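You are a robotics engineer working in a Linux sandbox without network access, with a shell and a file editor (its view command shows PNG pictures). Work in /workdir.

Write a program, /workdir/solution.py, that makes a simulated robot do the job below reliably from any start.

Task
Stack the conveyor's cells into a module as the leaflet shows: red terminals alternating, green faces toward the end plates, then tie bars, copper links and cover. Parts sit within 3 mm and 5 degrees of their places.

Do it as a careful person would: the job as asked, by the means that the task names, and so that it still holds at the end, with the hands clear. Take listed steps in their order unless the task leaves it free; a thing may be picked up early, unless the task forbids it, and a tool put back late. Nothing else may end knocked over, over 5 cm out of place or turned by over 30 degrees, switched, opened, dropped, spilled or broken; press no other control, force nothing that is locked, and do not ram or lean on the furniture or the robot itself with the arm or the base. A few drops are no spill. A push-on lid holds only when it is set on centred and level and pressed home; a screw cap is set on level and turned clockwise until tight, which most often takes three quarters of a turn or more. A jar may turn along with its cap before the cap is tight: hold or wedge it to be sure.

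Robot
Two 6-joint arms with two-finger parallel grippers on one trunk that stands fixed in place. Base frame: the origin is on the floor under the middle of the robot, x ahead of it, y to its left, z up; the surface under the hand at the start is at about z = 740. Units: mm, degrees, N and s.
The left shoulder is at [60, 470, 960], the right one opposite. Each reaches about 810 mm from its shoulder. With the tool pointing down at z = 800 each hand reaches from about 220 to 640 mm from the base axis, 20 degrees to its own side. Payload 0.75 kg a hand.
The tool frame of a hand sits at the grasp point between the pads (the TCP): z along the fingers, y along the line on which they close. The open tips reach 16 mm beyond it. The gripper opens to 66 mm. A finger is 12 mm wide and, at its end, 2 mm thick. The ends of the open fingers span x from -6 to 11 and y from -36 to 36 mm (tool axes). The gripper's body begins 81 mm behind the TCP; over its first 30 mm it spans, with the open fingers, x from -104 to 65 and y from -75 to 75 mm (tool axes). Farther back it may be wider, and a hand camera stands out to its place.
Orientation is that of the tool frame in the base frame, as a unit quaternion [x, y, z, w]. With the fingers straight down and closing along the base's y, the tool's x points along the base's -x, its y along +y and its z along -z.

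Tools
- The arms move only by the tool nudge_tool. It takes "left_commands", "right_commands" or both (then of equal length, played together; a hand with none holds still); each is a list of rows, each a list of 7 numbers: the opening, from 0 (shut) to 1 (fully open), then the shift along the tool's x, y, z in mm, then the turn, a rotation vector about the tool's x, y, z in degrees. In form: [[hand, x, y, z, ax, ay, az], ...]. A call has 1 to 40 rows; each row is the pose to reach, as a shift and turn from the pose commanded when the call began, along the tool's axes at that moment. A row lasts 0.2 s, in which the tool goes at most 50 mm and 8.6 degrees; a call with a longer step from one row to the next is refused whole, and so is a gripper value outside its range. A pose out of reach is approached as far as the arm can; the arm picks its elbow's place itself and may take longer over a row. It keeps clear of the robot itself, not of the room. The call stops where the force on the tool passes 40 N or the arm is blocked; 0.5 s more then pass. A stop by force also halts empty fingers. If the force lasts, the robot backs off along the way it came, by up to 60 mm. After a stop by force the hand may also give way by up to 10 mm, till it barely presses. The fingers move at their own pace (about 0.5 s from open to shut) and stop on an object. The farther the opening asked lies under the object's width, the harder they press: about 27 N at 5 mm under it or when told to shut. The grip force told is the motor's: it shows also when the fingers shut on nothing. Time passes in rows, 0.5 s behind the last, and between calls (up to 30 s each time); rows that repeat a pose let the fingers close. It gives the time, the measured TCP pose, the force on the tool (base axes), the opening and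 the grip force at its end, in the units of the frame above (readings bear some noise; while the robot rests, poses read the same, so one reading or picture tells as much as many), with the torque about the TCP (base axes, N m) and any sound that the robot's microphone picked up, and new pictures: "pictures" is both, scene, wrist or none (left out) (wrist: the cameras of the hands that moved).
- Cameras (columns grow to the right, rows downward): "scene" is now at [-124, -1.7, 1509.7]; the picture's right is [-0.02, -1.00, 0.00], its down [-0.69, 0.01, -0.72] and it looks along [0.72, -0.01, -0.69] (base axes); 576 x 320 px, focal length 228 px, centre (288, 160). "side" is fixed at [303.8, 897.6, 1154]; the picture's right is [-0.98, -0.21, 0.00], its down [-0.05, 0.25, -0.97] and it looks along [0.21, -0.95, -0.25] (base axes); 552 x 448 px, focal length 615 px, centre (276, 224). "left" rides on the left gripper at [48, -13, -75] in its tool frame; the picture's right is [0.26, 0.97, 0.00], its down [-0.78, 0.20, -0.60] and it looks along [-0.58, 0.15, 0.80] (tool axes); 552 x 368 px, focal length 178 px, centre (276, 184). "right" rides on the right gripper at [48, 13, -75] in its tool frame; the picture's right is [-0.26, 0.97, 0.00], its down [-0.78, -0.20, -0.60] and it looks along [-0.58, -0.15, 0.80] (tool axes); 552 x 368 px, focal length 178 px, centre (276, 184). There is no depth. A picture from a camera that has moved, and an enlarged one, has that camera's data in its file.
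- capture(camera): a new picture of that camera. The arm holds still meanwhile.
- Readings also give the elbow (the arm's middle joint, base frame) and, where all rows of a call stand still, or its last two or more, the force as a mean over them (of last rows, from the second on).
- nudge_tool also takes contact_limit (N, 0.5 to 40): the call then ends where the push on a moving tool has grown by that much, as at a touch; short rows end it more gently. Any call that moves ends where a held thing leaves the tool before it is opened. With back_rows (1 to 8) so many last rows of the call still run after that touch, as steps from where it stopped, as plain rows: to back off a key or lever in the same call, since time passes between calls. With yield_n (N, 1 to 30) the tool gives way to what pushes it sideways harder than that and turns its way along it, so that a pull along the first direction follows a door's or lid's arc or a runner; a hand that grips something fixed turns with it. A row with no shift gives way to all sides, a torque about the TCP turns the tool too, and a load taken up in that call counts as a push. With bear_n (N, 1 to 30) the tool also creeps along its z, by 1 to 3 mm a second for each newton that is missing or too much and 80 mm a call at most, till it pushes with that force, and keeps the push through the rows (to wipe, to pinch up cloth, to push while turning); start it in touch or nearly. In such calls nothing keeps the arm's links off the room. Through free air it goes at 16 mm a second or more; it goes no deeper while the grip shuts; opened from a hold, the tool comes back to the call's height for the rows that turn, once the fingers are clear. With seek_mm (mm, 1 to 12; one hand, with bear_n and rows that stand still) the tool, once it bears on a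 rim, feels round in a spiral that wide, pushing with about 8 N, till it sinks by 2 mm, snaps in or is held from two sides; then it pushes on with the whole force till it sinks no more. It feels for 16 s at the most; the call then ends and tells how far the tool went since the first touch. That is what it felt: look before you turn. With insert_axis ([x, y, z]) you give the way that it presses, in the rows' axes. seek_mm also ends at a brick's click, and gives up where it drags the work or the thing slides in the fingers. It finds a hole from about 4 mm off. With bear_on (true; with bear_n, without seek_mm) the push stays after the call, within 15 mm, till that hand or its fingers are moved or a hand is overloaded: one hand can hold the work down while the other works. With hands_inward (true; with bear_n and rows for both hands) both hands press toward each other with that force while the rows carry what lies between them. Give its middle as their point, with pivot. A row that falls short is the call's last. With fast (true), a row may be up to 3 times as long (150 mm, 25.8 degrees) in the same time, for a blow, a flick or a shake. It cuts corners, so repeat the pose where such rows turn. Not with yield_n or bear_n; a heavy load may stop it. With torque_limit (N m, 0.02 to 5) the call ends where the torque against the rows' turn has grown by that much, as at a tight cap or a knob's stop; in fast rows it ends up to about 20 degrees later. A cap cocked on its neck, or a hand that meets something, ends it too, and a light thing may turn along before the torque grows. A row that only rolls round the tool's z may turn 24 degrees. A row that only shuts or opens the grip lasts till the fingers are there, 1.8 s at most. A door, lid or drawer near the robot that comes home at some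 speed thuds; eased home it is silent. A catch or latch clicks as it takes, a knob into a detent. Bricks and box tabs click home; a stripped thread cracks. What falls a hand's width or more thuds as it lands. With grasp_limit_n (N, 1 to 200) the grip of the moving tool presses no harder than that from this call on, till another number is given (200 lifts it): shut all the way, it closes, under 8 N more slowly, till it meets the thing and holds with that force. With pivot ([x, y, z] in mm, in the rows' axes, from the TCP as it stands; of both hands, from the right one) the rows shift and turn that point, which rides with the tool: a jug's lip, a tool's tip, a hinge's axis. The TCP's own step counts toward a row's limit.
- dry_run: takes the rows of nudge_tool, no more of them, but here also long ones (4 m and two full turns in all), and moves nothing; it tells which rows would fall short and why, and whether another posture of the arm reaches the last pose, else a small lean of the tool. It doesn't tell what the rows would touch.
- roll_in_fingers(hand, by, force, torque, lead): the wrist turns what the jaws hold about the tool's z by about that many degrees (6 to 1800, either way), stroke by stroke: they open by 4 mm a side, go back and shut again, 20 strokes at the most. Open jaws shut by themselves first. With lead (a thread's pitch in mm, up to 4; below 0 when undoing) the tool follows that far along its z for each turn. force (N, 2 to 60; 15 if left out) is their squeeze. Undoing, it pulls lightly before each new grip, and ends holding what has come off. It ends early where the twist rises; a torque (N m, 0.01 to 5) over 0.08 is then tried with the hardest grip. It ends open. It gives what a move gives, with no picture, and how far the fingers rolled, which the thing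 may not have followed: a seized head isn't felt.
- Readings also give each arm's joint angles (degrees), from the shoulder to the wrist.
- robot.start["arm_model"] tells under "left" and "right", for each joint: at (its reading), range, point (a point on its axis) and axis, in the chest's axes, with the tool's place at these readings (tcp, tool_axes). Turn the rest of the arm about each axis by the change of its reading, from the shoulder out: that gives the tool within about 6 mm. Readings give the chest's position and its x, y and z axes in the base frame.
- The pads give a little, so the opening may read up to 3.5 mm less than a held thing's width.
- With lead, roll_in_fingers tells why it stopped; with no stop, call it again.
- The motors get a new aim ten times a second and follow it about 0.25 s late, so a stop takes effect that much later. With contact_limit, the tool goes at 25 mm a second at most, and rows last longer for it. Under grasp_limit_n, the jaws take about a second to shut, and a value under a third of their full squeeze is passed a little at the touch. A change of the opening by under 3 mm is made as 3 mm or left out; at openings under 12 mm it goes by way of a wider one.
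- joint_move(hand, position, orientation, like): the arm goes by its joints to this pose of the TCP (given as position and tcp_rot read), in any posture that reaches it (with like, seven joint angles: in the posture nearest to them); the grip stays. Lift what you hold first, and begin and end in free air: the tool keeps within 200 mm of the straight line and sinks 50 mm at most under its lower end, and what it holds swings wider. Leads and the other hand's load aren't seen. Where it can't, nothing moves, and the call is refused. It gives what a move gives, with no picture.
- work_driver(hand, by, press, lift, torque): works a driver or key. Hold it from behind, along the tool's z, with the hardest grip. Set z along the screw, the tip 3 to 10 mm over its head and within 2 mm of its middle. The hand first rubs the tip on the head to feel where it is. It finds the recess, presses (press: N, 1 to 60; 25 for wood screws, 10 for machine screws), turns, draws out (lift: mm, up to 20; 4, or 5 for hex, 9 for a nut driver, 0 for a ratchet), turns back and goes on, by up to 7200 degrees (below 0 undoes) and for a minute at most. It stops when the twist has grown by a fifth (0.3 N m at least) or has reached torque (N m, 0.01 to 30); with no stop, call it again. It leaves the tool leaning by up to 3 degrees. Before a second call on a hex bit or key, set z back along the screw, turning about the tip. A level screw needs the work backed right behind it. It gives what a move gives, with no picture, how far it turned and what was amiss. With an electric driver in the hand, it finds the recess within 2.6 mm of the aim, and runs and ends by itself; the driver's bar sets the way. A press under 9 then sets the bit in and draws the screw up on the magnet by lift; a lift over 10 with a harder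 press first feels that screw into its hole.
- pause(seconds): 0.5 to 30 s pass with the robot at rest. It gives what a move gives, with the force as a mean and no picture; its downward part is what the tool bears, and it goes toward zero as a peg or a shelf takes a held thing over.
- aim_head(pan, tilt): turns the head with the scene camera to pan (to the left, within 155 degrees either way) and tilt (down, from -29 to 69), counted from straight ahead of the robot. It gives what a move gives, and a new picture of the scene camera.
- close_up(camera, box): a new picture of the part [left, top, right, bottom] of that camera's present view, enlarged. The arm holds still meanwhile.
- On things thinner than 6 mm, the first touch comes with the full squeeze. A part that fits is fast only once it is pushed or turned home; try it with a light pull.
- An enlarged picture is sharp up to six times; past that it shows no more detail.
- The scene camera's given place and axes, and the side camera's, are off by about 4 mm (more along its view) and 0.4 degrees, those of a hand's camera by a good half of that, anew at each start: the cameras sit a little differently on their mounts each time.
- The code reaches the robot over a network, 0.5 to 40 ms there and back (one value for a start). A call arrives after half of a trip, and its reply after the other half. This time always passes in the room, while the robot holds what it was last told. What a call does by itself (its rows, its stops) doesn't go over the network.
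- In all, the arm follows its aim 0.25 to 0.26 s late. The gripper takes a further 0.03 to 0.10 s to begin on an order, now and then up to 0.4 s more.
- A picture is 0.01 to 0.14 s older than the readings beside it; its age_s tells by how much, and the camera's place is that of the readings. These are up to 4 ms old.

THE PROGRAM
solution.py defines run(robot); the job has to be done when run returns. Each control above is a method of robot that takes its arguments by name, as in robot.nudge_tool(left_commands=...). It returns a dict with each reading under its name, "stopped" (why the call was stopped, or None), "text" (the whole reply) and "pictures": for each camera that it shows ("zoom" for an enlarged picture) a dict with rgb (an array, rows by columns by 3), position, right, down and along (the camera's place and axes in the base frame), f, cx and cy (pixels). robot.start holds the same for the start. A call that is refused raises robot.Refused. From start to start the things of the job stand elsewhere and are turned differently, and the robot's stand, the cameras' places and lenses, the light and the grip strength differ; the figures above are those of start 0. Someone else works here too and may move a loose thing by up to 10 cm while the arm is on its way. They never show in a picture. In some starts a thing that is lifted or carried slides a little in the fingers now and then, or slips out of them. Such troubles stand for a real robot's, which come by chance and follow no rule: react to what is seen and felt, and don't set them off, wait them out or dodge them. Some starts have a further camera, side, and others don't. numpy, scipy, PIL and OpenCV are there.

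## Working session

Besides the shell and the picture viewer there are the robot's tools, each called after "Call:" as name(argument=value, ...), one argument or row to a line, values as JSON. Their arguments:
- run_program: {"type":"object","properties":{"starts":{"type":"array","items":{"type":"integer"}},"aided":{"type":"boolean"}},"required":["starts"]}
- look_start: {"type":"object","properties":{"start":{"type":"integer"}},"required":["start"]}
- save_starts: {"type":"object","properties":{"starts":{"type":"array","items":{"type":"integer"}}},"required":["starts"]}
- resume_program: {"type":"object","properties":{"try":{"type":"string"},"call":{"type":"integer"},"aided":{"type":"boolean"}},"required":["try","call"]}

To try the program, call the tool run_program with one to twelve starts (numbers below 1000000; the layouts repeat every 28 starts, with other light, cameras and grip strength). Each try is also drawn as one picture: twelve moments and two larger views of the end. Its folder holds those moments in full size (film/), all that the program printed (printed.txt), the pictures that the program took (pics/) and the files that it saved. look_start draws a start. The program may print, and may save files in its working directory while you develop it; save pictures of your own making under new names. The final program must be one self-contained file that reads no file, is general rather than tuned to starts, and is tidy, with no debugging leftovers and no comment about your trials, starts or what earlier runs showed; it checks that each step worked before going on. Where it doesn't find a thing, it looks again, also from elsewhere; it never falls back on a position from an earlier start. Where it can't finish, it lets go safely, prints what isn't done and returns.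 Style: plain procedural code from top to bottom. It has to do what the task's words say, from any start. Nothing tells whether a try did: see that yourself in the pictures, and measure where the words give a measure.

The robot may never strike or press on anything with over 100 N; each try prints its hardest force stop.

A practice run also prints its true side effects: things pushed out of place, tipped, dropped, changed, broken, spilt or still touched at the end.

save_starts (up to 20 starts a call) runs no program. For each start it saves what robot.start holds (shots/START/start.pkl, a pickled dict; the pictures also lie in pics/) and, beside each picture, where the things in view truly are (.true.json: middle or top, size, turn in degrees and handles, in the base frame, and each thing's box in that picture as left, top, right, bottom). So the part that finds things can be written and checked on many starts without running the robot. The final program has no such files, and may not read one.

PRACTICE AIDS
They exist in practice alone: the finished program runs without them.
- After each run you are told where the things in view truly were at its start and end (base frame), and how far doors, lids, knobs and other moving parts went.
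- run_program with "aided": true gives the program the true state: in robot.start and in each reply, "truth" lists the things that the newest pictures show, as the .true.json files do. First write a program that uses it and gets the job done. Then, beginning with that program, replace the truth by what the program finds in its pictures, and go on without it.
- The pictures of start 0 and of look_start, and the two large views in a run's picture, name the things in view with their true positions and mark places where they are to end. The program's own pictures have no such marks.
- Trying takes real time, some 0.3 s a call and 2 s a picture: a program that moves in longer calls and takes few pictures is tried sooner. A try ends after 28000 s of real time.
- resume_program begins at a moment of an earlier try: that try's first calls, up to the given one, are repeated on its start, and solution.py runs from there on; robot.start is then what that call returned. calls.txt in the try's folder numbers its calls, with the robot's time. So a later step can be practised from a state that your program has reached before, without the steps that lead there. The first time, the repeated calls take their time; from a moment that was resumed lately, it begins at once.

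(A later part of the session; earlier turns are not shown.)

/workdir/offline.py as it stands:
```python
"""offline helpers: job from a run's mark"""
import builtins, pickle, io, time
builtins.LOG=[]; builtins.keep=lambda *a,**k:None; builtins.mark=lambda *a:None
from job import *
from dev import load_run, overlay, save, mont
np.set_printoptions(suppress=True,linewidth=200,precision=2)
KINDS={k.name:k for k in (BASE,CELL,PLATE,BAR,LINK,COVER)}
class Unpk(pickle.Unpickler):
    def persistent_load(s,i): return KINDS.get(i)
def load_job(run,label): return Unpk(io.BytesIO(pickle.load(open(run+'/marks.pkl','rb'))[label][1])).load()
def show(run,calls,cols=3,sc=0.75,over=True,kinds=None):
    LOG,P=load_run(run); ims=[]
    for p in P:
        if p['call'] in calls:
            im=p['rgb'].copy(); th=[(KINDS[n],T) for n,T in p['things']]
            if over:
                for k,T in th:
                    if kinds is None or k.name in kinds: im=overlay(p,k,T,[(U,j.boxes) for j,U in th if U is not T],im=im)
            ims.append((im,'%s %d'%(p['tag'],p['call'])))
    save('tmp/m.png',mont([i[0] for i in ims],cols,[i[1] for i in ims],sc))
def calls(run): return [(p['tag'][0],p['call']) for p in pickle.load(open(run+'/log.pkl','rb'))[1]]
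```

```bash
cd /workdir && cat move.py arm.py models.py
```

```text
from arm import *
from see import *
PLAY = np.array([0.17, 0.8, 0.5, 0.2, 0.27, 0.2])
SAG = np.array([0, -1.2, -0.25, 0, -0.15, 0])
JITTER = np.array([0.1, 0.13, 0.2, 0.13, 0.2, 0.13])
GIVE = np.array([0, 0.0095, 0.01, 0.02, 0.02, 0])
SUBSETS = np.array(list(product((0, 1), repeat=6)))[1:]
LOWEST, HIGHEST, LEANS = np.array([-167, -80, 34, -167, 14, -167]), np.array([167, 65, 148, 167, 120, 167]), np.arange(-10, 45, 0.2)
MOUNT = {'left': pose((47.7, -12.6, -74.7), turn((-31.14, -23.95, 72.45))), 'right': pose((47.7, 12.6, -74.8), turn((-25.68, -33.35, 100.83)))}
ERRORS = np.r_[1, 0.7, 0.7, 2.5, 2, 2.5, 2.5, 2.5, 2.5, 0.25, 0.25, 0.25, 6, 6, 5]

class Mishap(Exception):
    """A step has not gone as planned."""

def need(condition, failure):
    if not condition:
        raise Mishap(failure)

def attempt(step, job, *arguments):
    """Runs a step, and tells whether it went through."""
    try:
        step(job, *arguments)
    except (Mishap, job.robot.Refused, np.linalg.LinAlgError) as mishap:
        print(f'{step.__name__}: {mishap}')
        return False
    return True

def new_arm(name, picture):
    """`error` holds the offsets of the six joints, of the camera's mount and of the shoulder;
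    `offset` is what the last picture of the module added to them."""
    return SimpleNamespace(name=name, error=np.zeros(15), spread=np.diag(ERRORS ** 2), offset=pose(), opening=1.0, aim=None,
                           held=None, grip=None, parked=False, adrift=False, bias=SAG.copy(),
                           lens={'f': picture['f'], 'centre': picture['centre']})

def note(job, reply):
    for arm in job.arms:
        arm.q = joints(arm.name, pose(reply[arm.name + '_position'], Rotation.from_quat(reply[arm.name + '_tcp_rot']).as_matrix()))
        arm.gap = reply[arm.name + '_finger_gap']
        if arm.held:
            arm.held.pose = tool(arm) @ arm.grip
    job.reply = reply

def tool(arm, q=None, error=None):
    """Where the tool truly is."""
    q, error = arm.q if q is None else q, arm.error if error is None else error
    return arm.offset @ pose(error[12:]) @ chain(arm.name, q + error[:6])

def camera(arm, q=None, error=None):
    error = arm.error if error is None else error
    return tool(arm, q, error) @ moved(MOUNT[arm.name], error[6:12])

def reading_for(arm, T):
    return joints(arm.name, pose(-arm.error[12:]) @ inv(arm.offset) @ T) - arm.error[:6]

def slopes(arm):
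    """The tool's step for a degree of each joint."""
    T, *others = tool(arm, arm.q + np.vstack([np.zeros(6), 0.01 * np.eye(6)]))
    return np.array([difference(other, T) / 0.01 for other in others]).T

def strain(q):
    """Below 0 where the joints have room to spare at these readings; else by how many degrees they lack it."""
    return np.maximum(LOWEST - q, q - HIGHEST).max(-1)

def too_heavy(q, weight):
    """Whether the shoulder, which then still holds and lowers the arm, is too weak to raise it at these readings."""
    _, a, b, roll, bend, _ = np.radians(q).T
    elbow = 60 * np.cos(a) + 300 * np.sin(a)
    wrist = elbow + 300 * np.sin(a + b)
    tip = wrist + 205 * (np.cos(bend) * np.sin(a + b) + np.sin(bend) * np.cos(roll) * np.cos(a + b))
    return (7.85 * elbow + 8.73 * wrist + (2.84 + weight) * tip).T > 11300

def load(arm):
    return arm.held.kind.weight if arm.held else 0

def slipped(arm):
    return arm.held is not None and arm.gap < arm.grasp.width - 5

def adapt(arm, change):
    """Corrects the joints' sag by what a move has shown. More than friction explains means that the commanded pose has drifted."""
    arm.adrift |= (np.abs(arm.bias + change - SAG) > 2 * PLAY).any()
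    arm.bias = np.clip(arm.bias + change, SAG - 1.5 * PLAY, SAG + 1.5 * PLAY)

def centres(arm, path):
    """The commands under which the joints rest at the readings of a path, midway in their friction."""
    rise = [chain(arm.name, path + e)[..., 2, 3] - chain(arm.name, path)[..., 2, 3] for e in np.eye(6)]
    return path + arm.bias + load(arm) * GIVE * np.transpose(rise)

def jump(job, arm, q):
    """Goes to the readings q by the joints; this also fixes the pose that the arm is told. Tells whether it went."""
    if arm.adrift:
        arm.bias, arm.adrift = SAG.copy(), False
    T = chain(arm.name, centres(arm, q))
    try:
        note(job, job.robot.joint_move(hand=arm.name, position=T[:3, 3].tolist(), orientation=Rotation.from_matrix(T[:3, :3]).as_quat().tolist(),
                                       like=np.insert(q, 2, 0).tolist()))
    except job.robot.Refused:
        arm.aim = chain(arm.name, arm.q) if arm.aim is None else arm.aim
        return False
    arm.aim = T
    return True

def send(job, arm, commands):
    """Plays joint commands as rows, adding rows where a step is too long."""
    aims = [arm.aim]
    for T in chain(arm.name, np.array(commands)):
        step = difference(T, aims[-1])
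        parts = int(max(np.linalg.norm(step[:3]) / 49, np.linalg.norm(step[3:]) / 8.4)) + 1
        aims += [moved(aims[-1], step * (k + 1) / parts) for k in range(parts)]
    for first in range(1, len(aims), 40):
        steps = [inv(arm.aim) @ T for T in aims[first:first + 40]]
        rows = [np.r_[arm.opening, step[:3, 3], rotvec(step[:3, :3])].tolist() for step in steps]
        note(job, job.robot.nudge_tool(**{arm.name + '_commands': rows}))
        arm.aim = aims[first + len(rows) - 1]
        arm.adrift |= 'out of reach' in job.reply['text']
        if job.reply['stopped']:
            print('STOP', tool(arm)[:3, 3], arm.q, arm.gap)  #dbg
            for each in job.arms:
                each.aim, each.adrift = chain(each.name, each.q), True
        need(not slipped(arm), 'the part has slipped out of the fingers')
        need(not job.reply['stopped'], job.reply['stopped'])

def posture(arm, T, low, high):
    """Readings for a tool pose, leaned about the foot of what is held as far as the reach and the shoulder's bounds demand."""
    pivot = (T @ arm.grip if arm.held else T)[:3, 3]
    q = reading_for(arm, pose(pivot, turn(np.outer(LEANS, unit(np.cross(pivot - shoulder(arm.name), Z))))) @ pose(-pivot) @ T)
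    best = q[(np.maximum(strain(q) - 2, 0) + np.abs(np.clip(q[:, 1], low, high) - q[:, 1]) + 0.2 * np.abs(LEANS)).argmin()]
    best[1] = np.clip(best[1], low, high)
    return np.clip(best, LOWEST - 3, HIGHEST + 3)

def through(arm, start, poses, highs):
    """Readings from those at the start through tool poses. At each, the shoulder angle stays under its high if it can."""
    path = [start]
    for T, high in zip(poses, highs):
        low = path[-1][1] if too_heavy(path[-1], load(arm)) else -90
        path.append(posture(arm, T, low, max(low, high)))

def straight(arm, start, T, high):
    A = tool(arm, start)
    step = difference(T, A)
    shares = np.linspace(0, 1, int(np.linalg.norm(step[:3]) / 12) + 2)[1:]
    return through(arm, start, [moved(A, share * step) for share in shares], [high] * len(shares))

def paced(arm, path, speed):
    """Readings along a path, one for each row, slow at both ends."""
    T = chain(arm.name, path)
    turns = np.linalg.norm(rotvec(T[1:, :3, :3] @ T[:-1, :3, :3].transpose(0, 2, 1)), axis=1)
    rows = np.r_[0, np.cumsum(np.maximum(np.linalg.norm(np.diff(T[:, :3, 3], axis=0), axis=1) / (0.2 * speed), turns / 7.5))]
    count = int(rows[-1] + min(rows[-1], 2) + 0.98)
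    pace = np.minimum(np.minimum(np.arange(count), np.arange(count)[::-1]) + 1, 3)
    return np.transpose([np.interp(np.cumsum(pace) / max(pace.sum(), 1) * rows[-1], rows, column) for column in path.T])

def pauses(arm, path):
    """The rows of a path after which the held thing has come a short way, shortest if that is broadside on."""
    feet, ends = tool(arm, path) @ arm.grip, np.c_[arm.held.kind.boxes[0], (1, 1)].T * [[1], [1], [0], [1]]
    steps = (np.linalg.inv(feet[:-1]) @ feet[1:] @ ends - ends)[:, :3] / [[80], [36], [70]]
    return np.flatnonzero(np.diff(np.cumsum(np.linalg.norm(steps, axis=1).max(1)) // 1)) + 1

def follow(job, arm, legs, speed, learn=True, watch=None):
    """Moves along paths of readings, leading each joint by its sag and friction, and lets the joints come to rest.
    Till the last path, a shoulder that is heavily laden is braced against sinking. At each pause, `watch` gets the readings that are due."""
    rows, before = [paced(arm, leg, speed) for leg in legs], arm.q
    path = np.vstack([*rows, legs[-1][-1]])
    braced = too_heavy(path, load(arm) + 1) & (np.arange(len(path)) < len(path) - len(rows[-1]) - 1) & (load(arm) > 0)
    commands, way, anchor, rest = [], np.zeros(6), arm.q, centres(arm, path)
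    for q, centre, brace in zip(path, rest, braced):
        going = np.abs(q - anchor) > 0.12
        way, anchor = np.where(going, np.sign(q - anchor), way), np.where(going, q, anchor)
        if brace:
            way[1] = 0 if going[1] and way[1] > 0 else -2
        commands.append(centre + way * PLAY)
    arm.parked, done = False, 0
    for row in pauses(arm, path) if watch else ():
        send(job, arm, commands[done:row + 1])
        watch(path[row])
        done = row + 1
    send(job, arm, commands[done:] + [commands[-1], rest[-1]])
    LOG.append(('glide', arm.name, before, path[-1], commands[-1], way, arm.q, arm.held and arm.held.kind.name, arm.bias.copy(), job.reply[arm.name + '_force'], learn))  #dbg
    if learn:
        adapt(arm, 0.4 * np.clip(path[-1] - arm.q, -1, 1) * (np.abs(path[-1] - before) > 0.6))

def glide(job, arm, *goals, speed=80, learn=True, high=90):
    legs = [[arm.q]]
    for T in goals:
        legs.append(straight(arm, legs[-1][-1], T, high))
    follow(job, arm, legs[1:], speed, learn)

def hunt(job, arm, T, point, tolerance, tries=10):
    """Brings the tool to T in small steps of few joints, till the miss at `point` is within tolerance along each axis.
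    A miss in height is counted along the way on which the shoulder alone would lower the point. Gives the miss in mm."""
    stuck, A = np.zeros(6), lever(point - T[:3, 3])
    drop = A @ slopes(arm)[:, 1]
    A[:2] -= np.outer(drop[:2] / drop[2], A[2])
    A /= np.array(tolerance)[:, None]
    for count in range(tries + 1):
        miss, J = A @ difference(T, tool(arm)), A @ slopes(arm)
        if miss @ miss < 1.5 + 0.2 * count or count == tries:
            print('  hunt', count, miss * tolerance)  #dbg
            return np.linalg.norm((miss * tolerance)[:3])
        steps = np.linalg.pinv(J * SUBSETS[:, None]) @ miss * SUBSETS
        steps /= np.maximum(np.abs(steps).max(1, keepdims=True) / 2, 1)
        cost = ((steps @ J.T - miss) ** 2).sum(1) + SUBSETS @ ((J * JITTER) ** 2).sum(0) + 0.1 * (steps ** 2).sum(1)
        cost[(steps[:, 1] < 0) & too_heavy(arm.q, load(arm)) | (strain(arm.q + steps) > max(4, strain(arm.q)))] = np.inf
        step = steps[cost.argmin()]
        before, rest = arm.q, centres(arm, arm.q + step)
        command = rest + np.sign(step) * (PLAY + stuck * JITTER)
        send(job, arm, [command, command, rest])
        LOG.append(('hunt', arm.name, before, before + step, command, np.sign(step), arm.q, arm.held and arm.held.kind.name, arm.bias.copy(), job.reply[arm.name + '_force'], True))  #dbg
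        stuck = np.where(step != 0, (stuck + 0.5) * (np.abs(arm.q - before) < 0.3 * np.abs(step)), stuck)
        adapt(arm, 0.25 * np.clip(before + step - arm.q, -0.6, 0.6))

def set_gap(job, arm, gap):
    arm.opening = gap / 66
    note(job, job.robot.nudge_tool(**{arm.name + '_commands': [[arm.opening, 0, 0, 0, 0, 0, 0]]}))

def close_up(job, name, view, points, margin):
    """An enlarged picture of the part of a camera's view that holds the points."""
    uv = project(view, points)
    lo, hi = np.maximum(uv.min(0) - margin, 0), np.minimum(uv.max(0) + margin, 2 * view['centre'])
    if (hi - lo < 20).any():
        lo, hi = np.zeros(2), 2 * view['centre']
    return as_picture(job.robot.close_up(camera=name, box=np.r_[lo, hi].round().tolist())['pictures']['zoom'])

def wrist_picture(job, arm, points, margin=20):
    """A picture of the points by the hand's camera, with the fingers masked."""
    eye = camera(arm)
    pic = close_up(job, arm.name, {**arm.lens, 'pose': eye}, points, margin)
    slope = np.array([difference(camera(arm, error=arm.error + 0.1 * e), eye) / 0.1 for e in np.eye(15)]).T
    pic.update(pose=eye, doubt=slope @ arm.spread @ slope.T + spread(1, 0.3))
    mask = np.zeros(pic['rgb'].shape[:2], np.uint8)
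    for side in (-1, 1):
        uv = project(pic, apply(tool(arm), finger(side, arm.gap))).clip(-9000, 9000).astype(np.int32)
        for lower, upper in zip(uv, uv[1:]):
            cv2.fillConvexPoly(mask, cv2.convexHull(np.vstack([lower, upper])), 1)
    pic['mask'] = cv2.distanceTransform(1 - mask, cv2.DIST_L2, 3) < 0.025 * pic['f']
    keep(arm.name, pic, q=arm.q, gap=arm.gap, tool=tool(arm), error=arm.error, held=arm.held and (arm.held.kind.name, arm.grip), things=[(t.kind.name, t.pose) for t in job.things])  #dbg
    return pic

def scene_pictures(job, middles, width):
    """Enlarged pictures by the scene camera, each about `width` mm wide at one of the points."""
    pics, (right, down) = [], job.scene['pose'][:3, :2].T
    for middle in middles:
        pic = close_up(job, 'scene', job.scene, middle + width * np.outer((-1, 1), 0.5 * right + 0.2 * down), 0)
        pic.update(pose=job.scene['pose'], doubt=job.scene['doubt'])
        keep('scene', pic, things=[(t.kind.name, t.pose) for t in job.things])  #dbg
        pics.append(pic)
    return pics

def group(things, origin):
    """Several things as one model about `origin`."""
    edges = np.vstack([placed(looks(thing.kind, thing.pose).edges, inv(origin) @ thing.pose) for thing in things])
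    return SimpleNamespace(edges=edges, boxes=np.vstack([np.sort(apply(inv(origin) @ thing.pose, thing.kind.boxes), 1) for thing in things]))

def best_fit(pics, model, guess, cov, others=(), rounds=5):
    """Fits from several starts until two agree on the best pose."""
    results, draws = [], np.random.default_rng(1).normal(size=(rounds, 6)) @ np.linalg.cholesky(cov).T
    for k in range(rounds):
        results.append(fit(pics, model, moved(guess, 0.8 * draws[k] * (k > 0)), cov, others))
        results.sort(key=lambda result: -result[1])
        if k and results[1][1] > max(0.5, results[0][1] - 0.02):
            break
    return results[0]

def outline(thing):
    return apply(thing.pose, thing.kind.edges[::5, :3])
from vis import *
SIDE = {'left': -1, 'right': 1}
LINKS = np.array([(0, 0, 0), (60, 0, 300), (0, 0, 300), (0, 0, 0), (0, 0, 0), (0, 0, 200)], float)
DOWN = turn(180 * Y)

def shoulder(hand):
    return np.array([60, -470 * SIDE[hand], 960.0])

def chain(hand, q):
    """Tool poses at the joint angles q."""
    T = pose(shoulder(hand))
    for axis, angle, link in zip((SIDE[hand] * Z, Y, Y, SIDE[hand] * Z, Y, SIDE[hand] * Z), np.transpose(q), LINKS):
        T = T @ pose(rotation=turn(np.multiply.outer(angle, axis))) @ pose(link)
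    return T

def joints(hand, T):
    """Joint angles for tool poses, with the elbow up."""
    x, y, z = (T[..., :3, 3] - 200 * T[..., :3, 2] - shoulder(hand)).T
    upper, slant = np.hypot(60, 300), np.arctan2(60, 300)
    bend = np.arccos(np.clip((x * x + y * y + z * z - upper ** 2 - 300 ** 2) / (600 * upper), -1, 1))
    swing = np.arctan2(y, x)
    lift = np.arctan2(np.hypot(x, y), z) - np.arctan2(300 * np.sin(bend), upper + 300 * np.cos(bend))
    N = turn(np.multiply.outer(-np.degrees(lift + bend), Y)) @ turn(np.multiply.outer(-np.degrees(swing), Z)) @ T[..., :3, :3]
    wrist = np.arctan2(N[..., 1, 2], N[..., 0, 2]), np.arccos(np.clip(N[..., 2, 2], -1, 1)), np.arctan2(N[..., 2, 1], -N[..., 2, 0])
    return np.degrees([swing, lift - slant, bend + slant, *wrist]).T * [SIDE[hand], 1, 1, SIDE[hand], 1, SIDE[hand]]

def finger(side, gap):
    """Corners of a finger's cross-sections in the tool frame, from the tip up."""
    return np.array([[(u * width, side * (gap / 2 + y), 16 - up) for u in (-1, 1) for y in (inner, outer)]
                     for up, width, inner, outer in ((0, 6.4, 0, 2.4), (30, 17, 2, 16.5), (52, 25, 4, 24.5), (68, 30, 5, 27), (78, 21, 6, 27))])

@cache
def finger_points(gap):
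    """Points on both fingers, densest at the tips."""
    points = []
    for side in (-1, 1):
        corners = finger(side, gap).reshape(5, 12)
        for up in (0, 3, 6, 10, 14, 19, 24, 30, 37, 44, 52, 60, 68, 78):
            a, b, c, d = np.reshape([np.interp(up, (0, 30, 52, 68, 78), column) for column in corners.T], (4, 3))
            points += [np.linspace(a, c, 4 + up // 15), np.linspace(b, d, 4 + up // 15), [(a + b) / 2, (c + d) / 2]]
    return np.vstack(points)

def shell(boxes, spacing):
    """Points on the faces of boxes."""
    points = []
    for lo, hi in np.array(boxes, float):
        grid = np.array(list(product(*(np.linspace(a, b, int((b - a) / spacing) + 2) for a, b in zip(lo, hi)))))
        points.append(grid[((grid == lo) | (grid == hi)).any(1)])
    return np.vstack(points)

HAND_BOXES = np.array([((-22, -75, -100), (22, 75, -72)), ((22, -30, -95), (65, 30, -70)), ((-120, -24, -135), (-45, 24, -89)),
                       ((-45, -35, -170), (35, 35, -100)), ((-45, -45, -245), (45, 45, -170))], float)
HAND_POINTS = shell(HAND_BOXES, 20)
ROBOT_DECK = ((0, -600, 0), (185, 600, 850))
from vis import *
DARK, LIGHT, RED, BLUE = (-1, -1, -1), (1, 1, 1), (1, -0.7, -0.7), (-1, -0.1, 0.6)
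TEAL, GREEN, COPPER, GOLDEN, ORANGE = (-1, 0.65, 0.3), (-1, 0.3, -0.7), (1, 0, -1), (0.3, 1, -1), (1, -0.1, -1)
COLOURS = ['red', 'copper', 'teal', 'dark', 'grey', 'olive', 'blue', 'dim']
TABLE, BELT, FLOOR, RAILS, POSTS, DECK, PITCH, PLATE_Y = 740.0, 790.0, 24.0, 13.2, 39.4, 92.5, 26.87, 117.2

def span(sign, a, b):
    return min(sign * a, sign * b), max(sign * a, sign * b)

def base_model():
    """The fixture; its origin lies on the table under the middle of the module."""
    boxes = [((-100.8, -148.6, 0), (100.8, 179.2, 15.6)), ((-74.3, -144.6, 15.6), (74.3, 174.6, FLOOR))]
    edges = [box(*boxes[0], ANY, 8, 1, 0.3, True), box(*boxes[1], TEAL, 5, foot=True)]
    for s in (-1, 1):
        x0, x1 = span(s, 74, 83.4)
        for y0, y1 in ((-PLATE_Y + 13.3, PLATE_Y - 13.3), (PLATE_Y + 13.3, 173)):
            boxes.append(((x0, y0, 15.6), (x1, y1, 37.2)))
            edges.append(box(*boxes[-1], GREEN, 5, 1))
        x0, x1 = span(s, 75.4, 97)
        for y in (-PLATE_Y, PLATE_Y):
            boxes.append(((x0, y - 13.3, 15.6), (x1, y + 13.3, 63.4)))
            edges += [box(*boxes[-1], DARK, 2.5, 1.5), rectangle(*span(s, 75.4, 87.5), y - 4.1, y + 4.1, 63.4, DARK, 2.5)]
    for k in range(8):
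        corners = [(-83.5, (k - 3.5) * PITCH + y, z) for y, z in ((-8.6, 19.8), (8.6, 19.8), (8.6, 36.5), (-8.6, 36.5))]
        edges.append(patch(corners, -X, (0.3, -1, -0.1) if k % 2 else (1, -0.6, -0.2), 3, 0.6 if k % 2 else 1))
    return np.vstack(edges), np.array(boxes)

def cell_model():
    """Origin under the middle, x toward the red terminal; a green face is on the side of +y."""
    boxes = [((-73.8, -13.25, 0), (73.8, 13.25, 91.2))]
    edges = [box(*boxes[0], BLUE, 5, 0.3, 0.7, foot=True),
             rectangle(14.35, 32.1, -8.65, 8.65, 91.2, (1, 1, 0.3), 2.5), rectangle(-11.65, 11.65, -7, 7, 91.2, (-1, 0, 0.5), 2.5)]
    for s in (-1, 1):
        x0, x1 = span(s, 39.6, 72.25)
        boxes += [((x0, -12.15, 91.2), (x1, 12.15, 93.5)), ((56 * s - 9.15, -8.8, 93.5), (56 * s + 9.15, 8.8, 95.35)),
                  ((56 * s - 2.9, -2.9, 95.35), (56 * s + 2.9, 2.9, 103.5))]
        edges += [box(*boxes[-3], RED if s > 0 else DARK, 2.5, 0.5, foot=True),
                  box(*boxes[-2], (-0.2, 1, 1) if s > 0 else LIGHT, 2.5, 0.3, foot=True),
                  line((-39, 12.05 * s, 91.2), (39, 12.05 * s, 91.2), s * Y, Z, Z, (1, 0.4, 0.3), 2.5)]
    return np.vstack(edges), np.array(boxes)

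def plate_model():
    """Origin under the middle, x along it."""
    boxes = [((-74, -9, 0), (74, 9, DECK)), ((74, -3, 0), (85.7, 3, 60)), ((-85.7, -3, 0), (-74, 3, 60)), ((-11, -4, DECK), (11, 4, 124.6))]
    edges = [box(*boxes[0], ANY, 5, 0.3, 0.7, True), box(*boxes[1], ANY, 4, 1, 0.7, True), box(*boxes[2], ANY, 4, 1, 0.7, True), box(*boxes[3], ANY, 2.5, 2, 0.7)]
    for s in (-1, 1):
        boxes.append(((26 * s - 2.6, -2.6, DECK), (26 * s + 2.6, 2.6, 108.5)))
        edges += [rod((26 * s, 0, DECK), 3, 14, ANY, 3, weight=0.5), ring(np.array((0, 4 * s, 112.5)), 3.2, DARK, 12, normal=s * Y),
                  rectangle(36.75 * s, 53.45 * s, -6.3, 6.3, DECK, DARK, 2), rectangle(55.7 * s, 70.4 * s, -6.3, 6.3, DECK, DARK, 2),
                  line((-74, 9 * s, DECK), (74, 9 * s, DECK), s * Y, Z, Z, ANY, 5, 0.7)]
    return np.vstack(edges), np.array(boxes)

def bar_model():
    boxes = [((-128, -7.8, 0), (128, 7.8, 10))]
    edges = [box(*boxes[0], DARK, 3, foot=True)] + [ring(np.array((s * 117.2, 0, 10)), 4, ANY, weight=0.5) for s in (-1, 1)]
    return np.vstack(edges), np.array(boxes)

def link_model(colour):
    sheet = box((-24.5, -10, 0), (24.5, 10, 1.6), colour, 1.5, 0.3, foot=True)
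    edges = [sheet[np.abs(sheet[:, 0]) > 5]]
    for s in (-1, 1):
        arch = ring(np.array((0, 10 * s, 5.4)), 5, colour, 24, normal=s * Y)
        arch = arch[arch[:, 2] > 5.5]
        arch[:, 12:15], arch[:, 6:9] = arch[:, 6:9], unit(arch[:, 6:9] + s * Y)
        edges += [hole((13.45 * s, 0, 1.6), 4.5, 1.6, colour, 24), arch]
    return np.vstack(edges), np.array([((-4.8, -10, 0), (4.8, 10, 8)), ((-3, -10, 0), (3, 10, 10))])

def cover_model():
    boxes = [((-40.4, -9.2, 21.1), (40.4, 9.2, 39.5))]
    edges = [box(*boxes[0], ORANGE, 3, 2, foot=True), box((-133.9, -76.2, 20), (133.9, 76.2, 21.1), ORANGE, 5, foot=True),
             rectangle(-130.3, 130.3, -72.6, 72.6, 21.1, (-1, 0.1, 1), 5)]
    for s in (-1, 1):
        for u in (-1, 1):
            (x0, x1), (y0, y1) = span(s, 110.9, 124.5), span(u, 40.4, 76.3)
            boxes.append(((x0, y0, 0), (x1, y1, 18.5)))
            edges.append(box(*boxes[-1], ORANGE, 3, 0.5, 0.7, True))
    return np.vstack(edges), np.array(boxes)

def marks(colour, weight, xs, ys, zs):
    """Points of a part that show a colour, or with a negative weight must not show it."""
    points = list(product(xs, ys, zs))
    return [(*point, COLOURS.index(colour), weight / len(points)) for point in points]

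def kind(name, model, share, yaws, skin, *groups, glass=()):
    """A kind of part. A true fit finds at least `share` of its edges; a search starts from the first of its marks.
    Its `boxes` hide what lies behind them, the first in the colours of its `skin`; its `body` also has what can be seen through."""
    edges, boxes = model
    return SimpleNamespace(name=name, edges=edges, boxes=boxes, body=np.array([*boxes, *glass]), share=share, yaws=yaws,
                           skin=[COLOURS.index(colour) for colour in skin], marks=np.vstack(groups))

BASE = kind('base', base_model(), 0.55, np.arange(-30, 31, 3), ['teal'],
            marks('teal', 1, (0, -50, 66), (15, -136, -60, 90, 166), [FLOOR]),
            marks('teal', -1, (0, -50, 66), (-154, 186), [FLOOR]), marks('teal', -1, (-88, 100), (-60, 15, 90), [FLOOR]))
CELL = kind('cell', cell_model(), 0.45, np.arange(0, 360, 5), ['blue', 'olive', 'red'],
            marks('red', 0.5, (69, 43), (0, -9, 9), [93.5]), marks('dark', 0.5, (-69, -43), (0, -9, 9), [93.5]),
            marks('dark', -1, (-30, -15, 0), (-6, 6), [91.2]), marks('red', -1, (30, 0, -30), [0], [91.2]))
PLATE = kind('end plate', plate_model(), 0.65, np.arange(0, 360, 4), ['dim'],
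             marks('dark', 0.5, (63, 45, -45, -63), [0], [92]), marks('grey', 0.5, (-64, -32, 0, 32, 64), [0], (15, 45, 75)),
             marks('dark', -1, (-15, 15), [0], (80, 92)), marks('grey', -0.3, (-84, 84), [0], (80, 100)))
BAR = kind('tie bar', bar_model(), 0.78, np.arange(0, 180, 2.5), ['dark'],
           marks('dark', 1, (0, -122, -90, -60, -30, 30, 60, 90, 122), [0], [7]),
           marks('dark', -1, (-100, -50, 0, 50, 100), (-17, 17), [5]), marks('dark', -1, (-138, 138), [0], [5]))
LINK = kind('copper link', link_model(COPPER), 0.6, np.arange(0, 180, 10), ['copper'],
            marks('copper', 0.2, (0, -6, 6), (0, -6, 6), [3]), marks('copper', 0.8, (-21, -11, 11, 21), (-7, 7), [1.6]),
            marks('copper', -1, (-19, 19), (-16, 16), [1.6]), marks('copper', -1, (-31, 31), (-5, 5), [1.6]))
COVER = kind('cover', cover_model(), 0.6, np.arange(0, 180, 4), ['copper'],
             marks('copper', 0.6, (0, -34, -17, 17, 34), [0], [33.5]), marks('copper', 0.4, (-118, 118), (-58, 58), [9.5]),
             marks('copper', -1, (-56, 56), [0], [27.5]), marks('copper', -1, (-25, 25), (-35, 35), [21.5]),
             glass=[((-133.9, -76.2, 18.5), (133.9, 76.2, 21.1))])
LINK_ON_CELLS = SimpleNamespace(edges=link_model(GOLDEN)[0], boxes=LINK.boxes)

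def looks(kind, T):
    """The model of a kind at a pose: over the cells' red and black a link shows other colour steps than over the table."""
    return LINK_ON_CELLS if kind is LINK and T[2, 3] > TABLE + 100 else kind
```

```bash
cd /workdir && cat sim.py a46.py a47.py; cat a49.sh; cat simall.sh
```

```text
"""kinematic simulation of go_on on surveyed states: sim.py start[:seed]..."""
import sys, os, contextlib, traceback
from offline import *
import job as J, find as F, hand as H, plan as PL, move as M
from a12b import torque
MODS=(J,F,H,PL,M)
def patch(name,f):
    for m in MODS:
        if hasattr(m,name): setattr(m,name,f)
def state(s,rng):
    for pre,label in (('027','seen'),('025','seen'),('022','end'),('024','s0')):
        if os.path.exists('runs/%s_start%s'%(pre,s)):
            job=load_job('runs/%s_start%s'%(pre,s),label); break
    for t in job.things:
        t.failures=[]; t.merit=1; t.moved=False; t.green=bool(t.green)
        if t.kind is CELL: t.pose[2,3]=BELT
    job.robot=SimpleNamespace(Refused=KeyboardInterrupt); job.lost=[]; job.misses=[]; job.searched=True; job.greens=2; job.slots=slots(job); job.stack=[]
    job.furniture=[(pose(),np.array([ROBOT_DECK]))]
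    for t in job.things: t.olive=getattr(t,'olive',0)
    job.scene['smooth']=np.zeros((330,590,3))
    with contextlib.redirect_stdout(io.StringIO()): F.furnish(job,loose(job,CELL))
    job.table[0,0]=-193
    for a in job.arms:
        a.error=rng.normal(size=15)*np.r_[.7,.6,.6,1.6,1,1.6,0,0,0,0,0,0,4,4,2]; a.true=SAG+PLAY*rng.normal(size=6)*0.4; a.limit=rng.uniform(11.4,12.2)
        a.offset=pose(); a.q=reading_for(a,park_pose(a)); a.parked=True; a.held=None; a.gap=66; a.bias=SAG.copy(); a.adrift=False
    job.floor=None; job.sliding=False; job.rng=rng; job.calls=0; job.rows=0; job.worst=99; job.reply={'left_force':0,'right_force':0,'left_finger_force':0,'right_finger_force':0}
    return job
def note(job,reply=None):
    for arm in job.arms:
        if arm.held: arm.held.pose=tool(arm)@arm.grip
def send(job,arm,commands):
    commands=np.array(commands); noise=job.rng.normal(size=6)*JITTER*0.8; job.calls+=1+len(commands)//40; job.rows+=len(commands); path=[]
    sag=centres(SimpleNamespace(**{**vars(arm),'bias':arm.true}),commands)-commands
    for c,s in zip(commands,sag):
        q=np.clip(arm.q,c-s+noise-PLAY,c-s+noise+PLAY)
        if q[1]<arm.q[1] and torque(q*[1,0,1,1,1,1]+[0,arm.q[1],0,0,0,0],load(arm))>arm.limit and not job.sliding: q[1]=arm.q[1]
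        if arm.held and job.floor is not None:
            below=job.floor-(tool(arm,q)@arm.grip)[2,3]
            if below>0: q[1]+=below/slopes(arm)[2,1]
        arm.q=q; path.append(q)
    if strain(np.array(path)).max()>6: print('STRAIN',np.array(path)[strain(np.array(path)).argmax()].round())
    if job.floor is None and len(commands)>12:
        height=relief(job,apart_from(job.things,arm.held))[0]; T=tool(arm,np.array(path))
        room=headroom(height,T,np.vstack([HAND_POINTS,finger_points(arm.gap)[::2]]))
        if arm.held: room=np.minimum(room,headroom(height,T,apply(arm.grip,shell(arm.held.kind.body,20))))
        if arm.held and arm.held.kind.hinges: F_=T@arm.grip; print('CARRY',arm.held.kind.name[0],len(F_),'room %.0f'%room[3:-4].min(),'tilt %.0f'%max(map(lean_of,F_)),(F_[::3,2,3]-TABLE).round().astype(int).tolist())
        if room[3:-4].min()<0:
            print('HIT',room.round().tolist()); k=3+room[3:-4].argmin(); pts=apply(T[k],bulk(arm)); h=height[np.clip(pts[:,0]-CORNER[0]+.5,0,999).astype(int),np.clip(pts[:,1]-CORNER[1]+.5,0,1899).astype(int)]; j=(pts[:,2]-h).argmin()
            print('   at',bulk(arm)[j],pts[j],h[j],'path',[(apply(U,bulk(arm)[j])).round().tolist() for U in T[max(k-3,0):k+3]],np.array(path)[max(k-3,0):k+3].round().tolist(),[(t.kind.name,t.pose[:3,3].round().tolist()) for t in job.things if np.linalg.norm(t.pose[:2,3]-pts[j,:2])<150])
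    note(job)
real_follow=M.follow
def follow(job,arm,legs,speed,learn=True,watch=None):
    if watch: print('PAUSES',len(pauses(arm,np.vstack([paced(arm,leg,speed) for leg in legs]))))
    real_follow(job,arm,legs,speed,learn)
def jump(job,arm,q): arm.q=q.copy(); arm.adrift=False; return True
def set_gap(job,arm,gap): arm.opening=gap/66; arm.gap=gap if gap else job.width; job.calls+=1
def sight(job,arm,thing): arm.gap=arm.opening*66; thing.pose=moved(thing.pose,job.rng.normal(size=6)*(1.2,1.2,0.3,0,0,0.3)); return True
def sight_held(job,arm,pic):
    if job.askew is not None: arm.grip=arm.gripped=job.askew; job.askew=None; note(job)
    if job.rng.random()<0.05: arm.grip=inv(tool(arm))@lifted(arm.held.pose,-4); note(job)
    return True
real=dict(set_down=H.set_down,take=H.take,lower=H.lower,insert=H.insert)
def take(job,arm,thing,grasp): job.askew=inv(grasp.reach) if thing.kind is PLATE and not grasp.seats and job.rng.random()<.7 else None; job.width=grasp.width; job.floor=None; arm.gap=grasp.gap; real['take'](job,arm,thing,grasp)
def set_down(job,arm,goal,dragged=False):
    job.sliding=dragged; real['set_down'](job,arm,goal,dragged)
def lower(job,arm,goal):
    job.floor=goal[2,3]; job.sliding=False
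    try: return real['lower'](job,arm,goal)
    finally: job.floor=None
def sight_module(job,arm,mates,points): job.floor=job.seat
def insert(job,arm,slot,seat):
    job.seat=seat[2,3]
    try: real['insert'](job,arm,slot,seat)
    finally: job.floor=None
def search(job):
    job.searched=True
    for t in job.lost: t.pose=upright(t.pose,level_under(job,t.pose))
    job.things+=job.lost; job.lost=[]
for n,f in dict(follow=follow,set_down=set_down,note=note,send=send,jump=jump,set_gap=set_gap,sight=sight,sight_held=sight_held,take=take,lower=lower,insert=insert,sight_module=sight_module,
                search=search,inspect=lambda *a:True,wrist_picture=lambda *a:None).items(): patch(n,f)
J.LAST=20
if __name__=='__main__':
  for arg in sys.argv[1:]:
    s,seed=(arg+':0').split(':')[:2]; job=state(s,np.random.default_rng(int(seed)*100+int(s)))
    t0=time.time(); buf=io.StringIO(); LOG.clear()
    with contextlib.redirect_stdout(buf):
        try: J.go_on(job)
        except Exception: traceback.print_exc(file=buf); print('EXC')
    open('tmp/sim%s.txt'%arg,'w').write(buf.getvalue()); out=[]; n_=0
    for l in buf.getvalue().splitlines():
        if l.startswith('PLAN'):
            n_+=1; w=l.split(); n='C' if 'cell' in l else 'P' if 'plate' in l else 'B' if 'bar' in l else 'K' if 'link' in l else 'V'; last=n+':'+' '.join(w[1:5])
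            if int(w[2][1:])>19 or 'DRAG' in l: out.append(last)
        elif l.startswith(('NO','Not','EXC','carry:','set_down:','park:','give_up','lower:','HIT','STRAIN')): out.append('<%s> %s'%(last,l[:50]))
    print('**',arg,'%.0fs'%(time.time()-t0),len(job.stack),'legs',n_,'calls',job.calls,' | '.join(out)[:900],flush=True)
from offline import *
import plan as PL, job as J
job=load_job('runs/039_start132','end')
thing=loose(job,CELL)[0]; slot=job.slots[8]; thing.failures=[]
real=PL.route_cost
def rc(arm,start,end,ground,weight):
    c=real(arm,start,end,ground,weight); print('   route',arm.name,start.round(),end.round(),too_heavy(np.array([start,end]),weight),round(c,1),round(route(arm,start,end,ground,weight)[0])if c<np.inf else route(arm,start,end,ground,weight)[0]); return c
PL.route_cost=rc
for x in (335,406):
    thing.pose[0,3]=x
    t=time.time(); leg=plan(job,thing,slot,job.things); print(x,J.desc(job,thing,leg),time.time()-t)
from offline import *
import plan as PL, job as J
job=load_job('runs/039_start117','end')
thing=max(loose(job,PLATE),key=lambda t:lean_of(t.pose)); print(thing.pose, job.base.pose[:3,3], thing.failures)
stages,ground=rising(thing.kind,thing.pose),relief(job,apart_from(job.things,thing))
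print(stages[-1],headroom(ground[0],stages,shell(thing.kind.body,12)))
print([(t.kind.name,t.pose[:3,3].round().tolist()) for t in job.things if np.linalg.norm(t.pose[:2,3]-(500,-440))<260])
for arm,way,slip in product(job.arms[1:],thing.kind.hinges,(-30,0,30)):
    poses=swing(stages,way.hold,slip); q=reading_for(arm,poses)
    if strain(q).max()<10: print(way.index,slip,'strain %.0f jump %.0f'%(strain(q).max(),np.abs(np.diff(q,axis=0)).max()),poses[[0,-1],2,2],trouble(arm,poses,np.full(10,way.gap),ground), headroom(ground[0],poses[:1],finger_points(way.gap)),headroom(ground[1],poses[:1],HAND_POINTS))
print([c for c in calls('runs/039_start117') if 75<c[1]<185])
#!/bin/sh
export OPENBLAS_NUM_THREADS=1
A=""; B=""; n=0; for s in "$@"; do n=$((n+1)); if [ $((n%2)) = 1 ]; then A="$A $s"; else B="$B $s"; fi; done
python3 a49.py cA $A > tmp/cA.txt 2>&1 & python3 a49.py cB $B > tmp/cB.txt 2>&1; wait
python3 -c "
from offline import *
a,b=[pickle.load(open('tmp/c%s.pkl'%x,'rb')) for x in 'AB']; ims=[x for pair in zip(a,b+[None]) for x in pair if x]
save('tmp/m.png',mont([i[0] for i in ims],4,[i[1] for i in ims],1))"
#!/bin/sh
# simall.sh "seeds" "starts"
A=""; B=""; n=0
for seed in $1; do for s in ${2:-0 1 4 5 6 7 8 9 10 11 12 13 14 15 16 17 18 19 21 22 23 24 25 26}; do n=$((n+1)); if [ $((n%2)) = 0 ]; then A="$A $s:$seed"; else B="$B $s:$seed"; fi; done; done
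python3 sim.py $A > tmp/sA.txt 2>&1 & python3 sim.py $B > tmp/sB.txt 2>&1; wait
cat tmp/sA.txt tmp/sB.txt | sort -t' ' -k2 -V > tmp/sAll.txt
```

```bash
cd /workdir && ls runs | tail -40 | tr '\n' ' '; echo; for f in runs/03[6-9]_start*/out.txt; do n=$(grep -c "held not seen" $f); [ $n -gt 0 ] && echo "== $f $n" && grep -n -B2 -A2 "held not seen" $f | cut -c1-170; done | head -150
```

```text
032_start42 032_start44 032_start47 032_start51 032_start55 033_start47 034_start46 034_start49 034_start54 034_start60 034_start64 034_start68 034_start69 034_start75 035_start69 036_start49 036_start51 036_start68 036_start69 037_start69 038_start12 038_start13 038_start36 038_start39 038_start49 038_start51 038_start68 038_start69 039_start112 039_start114 039_start115 039_start117 039_start118 039_start119 039_start121 039_start127 039_start129 039_start132 039_start134 039_start136 
== runs/039_start119/out.txt 1
382-  held 0.84 [ 0.2  -0.18  0.13  0.14 -0.33 -0.45] [0.28 0.45 0.14 0.28 0.19 0.13] 1 26.2
383-  watch -0.3 0.3 [291.35 257.16 834.45]
384:  held not seen 0.28 26.9
385-  watch -2.6 -2.0 [296.76 238.63 836.88]
386-   >> 408 nudge_tool stopped in row 2 (left hand): the held thing left the tool; the commanded pose is now the measured one
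```

```bash
cd /workdir && (time ./a49.sh 2 5 6 8 9 13 17 20 21 22 24 25 26 27 29 31 33 34 35 36) 2>&1 | tail -4; grep -v trace tmp/cA.txt tmp/cB.txt | cut -c1-200 | head -60
```

```text
real	1m32.614s
user	2m59.906s
sys	0m0.394s
tmp/cA.txt:2 030_start39 end plate [619.5  -74.69 767.75]
tmp/cA.txt:FOUND end plate [617.57 -76.58 740.05] 0 [  -1.93   -1.89  -27.7    -0.     -0.   -179.81]
tmp/cA.txt:   => 0.95 [618. -77. 740.] [0. 0.] 6.8s
tmp/cA.txt:6 030_start39 cell [299.   -83.5  768.92]
tmp/cA.txt:FOUND cell [297.78 -85.21 739.97] 0 [ -1.22  -1.71 -28.95   0.     0.     0.04]
tmp/cA.txt:   => 0.91 [298. -85. 740.] [ 0.01 -0.01] 6.3s
tmp/cA.txt:9 032_start36 cell [340.37 328.12 821.82]
tmp/cA.txt:FOUND cell [338.67 329.06 790.08] 0 [ -1.7    0.94 -31.74   0.     0.     0.19]
tmp/cA.txt:   => 0.82 [339. 329. 790.] [-0.   -0.01] 5.1s
tmp/cA.txt:17 034_start69 end plate [460.12 -62.78 810.44]
tmp/cA.txt:FOUND end plate [474.16 -62.85 764.04] 0 [ 14.04  -0.07 -46.4   -0.87  -1.43   1.92]
tmp/cA.txt:   => 0.99 [474. -63. 764.] [0. 0.] 7.3s
tmp/cA.txt:21 036_start49 end plate [ 451.16 -257.71  803.73]
tmp/cA.txt:FOUND end plate [ 451.8  -255.55  764.04] 0 [  0.64   2.16 -39.69   0.06   0.84 179.84]
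tmp/cA.txt:   => 0.95 [ 452. -256.  764.] [ 0. -0.] 7.8s
tmp/cA.txt:24 038_start12 cell [605.7   16.97 814.21]
tmp/cA.txt:FOUND cell [605.33  20.24 790.08] 0 [ -0.37   3.27 -24.13   0.     0.    -0.35]
tmp/cA.txt:   => 0.91 [605.  20. 790.] [ 0.   -0.03] 10.0s
tmp/cA.txt:26 038_start51 cell [326.67 -43.77 874.69]
tmp/cA.txt:FOUND cell [308.9  -46.97 739.92] 0 [ -17.77   -3.2  -134.77    5.47   -3.11   12.58]
tmp/cA.txt:   => 0.91 [309. -47. 740.] [ 0.   -0.01] 10.5s
tmp/cA.txt:29 039_start117 end plate [ 471.44 -322.08  817.17]
tmp/cA.txt:FOUND end plate [ 471.35 -302.62  764.1 ] 0 [ -0.09  19.46 -53.07  -0.13   0.08 -17.53]
tmp/cA.txt:   => 0.99 [ 471. -303.  764.] [-0. -0.] 10.9s
tmp/cA.txt:33 039_start119 cell [356.55 306.32 804.77]
tmp/cA.txt:   => 0.53 [277. 226. 816.] [0.19 0.96] 12.6s
tmp/cA.txt:35 039_start136 end plate [ 593.43 -249.43  768.33]
tmp/cA.txt:FOUND end plate [ 589.25 -252.13  739.95] 0 [ -4.18  -2.7  -28.38   0.     0.   -10.48]
tmp/cA.txt:   => 0.99 [ 589. -252.  740.] [-0.  0.] 10.3s
tmp/cB.txt:5 030_start39 cell [546.99 113.33 843.59]
tmp/cB.txt:FOUND cell [546.61 125.47 789.98] 0 [ -0.38  12.14 -53.61  -0.67   5.04   0.41]
tmp/cB.txt:   => 0.85 [547. 125. 790.] [-0.   -0.02] 5.8s
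tmp/cB.txt:8 031_start22 cell [ 403.6  -178.25  917.85]
tmp/cB.txt:FOUND cell [ 326.61 -153.43  740.01] 0 [ -76.99   24.82 -177.84    0.33   -0.59    3.05]
tmp/cB.txt:   => 0.87 [ 327. -153.  740.] [ 0.   -0.01] 8.2s
tmp/cB.txt:13 034_start49 cell [405.82 165.47 847.31]
tmp/cB.txt:FOUND cell [405.74 170.21 790.  ] 0 [ -0.08   4.74 -57.31  -0.33  -0.81   0.29]
tmp/cB.txt:   => 0.77 [406. 170. 790.] [ 0.   -0.02] 6.8s
tmp/cB.txt:20 036_start49 end plate [632.59 -37.22 810.1 ]
tmp/cB.txt:FOUND end plate [651.8  -29.69 739.91] 0 [  19.21    7.53  -70.19   -2.22   -3.1  -178.21]
tmp/cB.txt:   => 0.97 [652. -30. 740.] [0. 0.] 6.6s
tmp/cB.txt:22 036_start49 end plate [ 456. -254.  831.]
tmp/cB.txt:FOUND end plate [ 452.27 -255.92  764.03] 0 [  -3.73   -1.92  -66.97    0.     -0.03 -179.88]
tmp/cB.txt:   => 0.94 [ 452. -256.  764.] [ 0. -0.] 7.5s
tmp/cB.txt:25 038_start51 end plate [ 666.45 -225.29  770.  ]
tmp/cB.txt:FOUND end plate [ 658.88 -228.3   739.86] 0 [ -7.57  -3.01 -30.14   0.     0.     0.08]
tmp/cB.txt:   => 0.98 [ 659. -228.  740.] [-0.  0.] 10.5s
tmp/cB.txt:27 038_start69 cell [489.1   10.88 846.87]
tmp/cB.txt:FOUND cell [472.21  -9.39 763.98] 0 [-16.89 -20.27 -82.89   9.77  14.33   7.05]
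tmp/cB.txt:   => 0.87 [472.  -9. 764.] [0.   0.01] 10.7s
tmp/cB.txt:31 039_start117 end plate [ 606.13 -122.07  819.01]
tmp/cB.txt:FOUND end plate [ 605.67 -118.93  740.17] 0 [  -0.46    3.14  -78.84   -4.1    -3.67 -179.87]
tmp/cB.txt:   => 0.99 [ 606. -119.  740.] [0. 0.] 9.8s
tmp/cB.txt:34 039_start121 end plate [ 430.64 -239.65  793.35]
tmp/cB.txt:FOUND end plate [ 426.37 -240.51  764.01] 0 [ -4.27  -0.86 -29.34   0.     0.     0.59]
tmp/cB.txt:   => 0.98 [ 426. -241.  764.] [0.   0.01] 11.5s
tmp/cB.txt:36 039_start136 cell [314.98 -68.29 804.42]
tmp/cB.txt:FOUND cell [326.83 -39.63 740.05] 0 [ 11.85  28.66 -64.37   0.65  -0.09   2.44]
tmp/cB.txt:   => 0.88 [327. -40. 740.] [ 0.   -0.01] 11.3s
```

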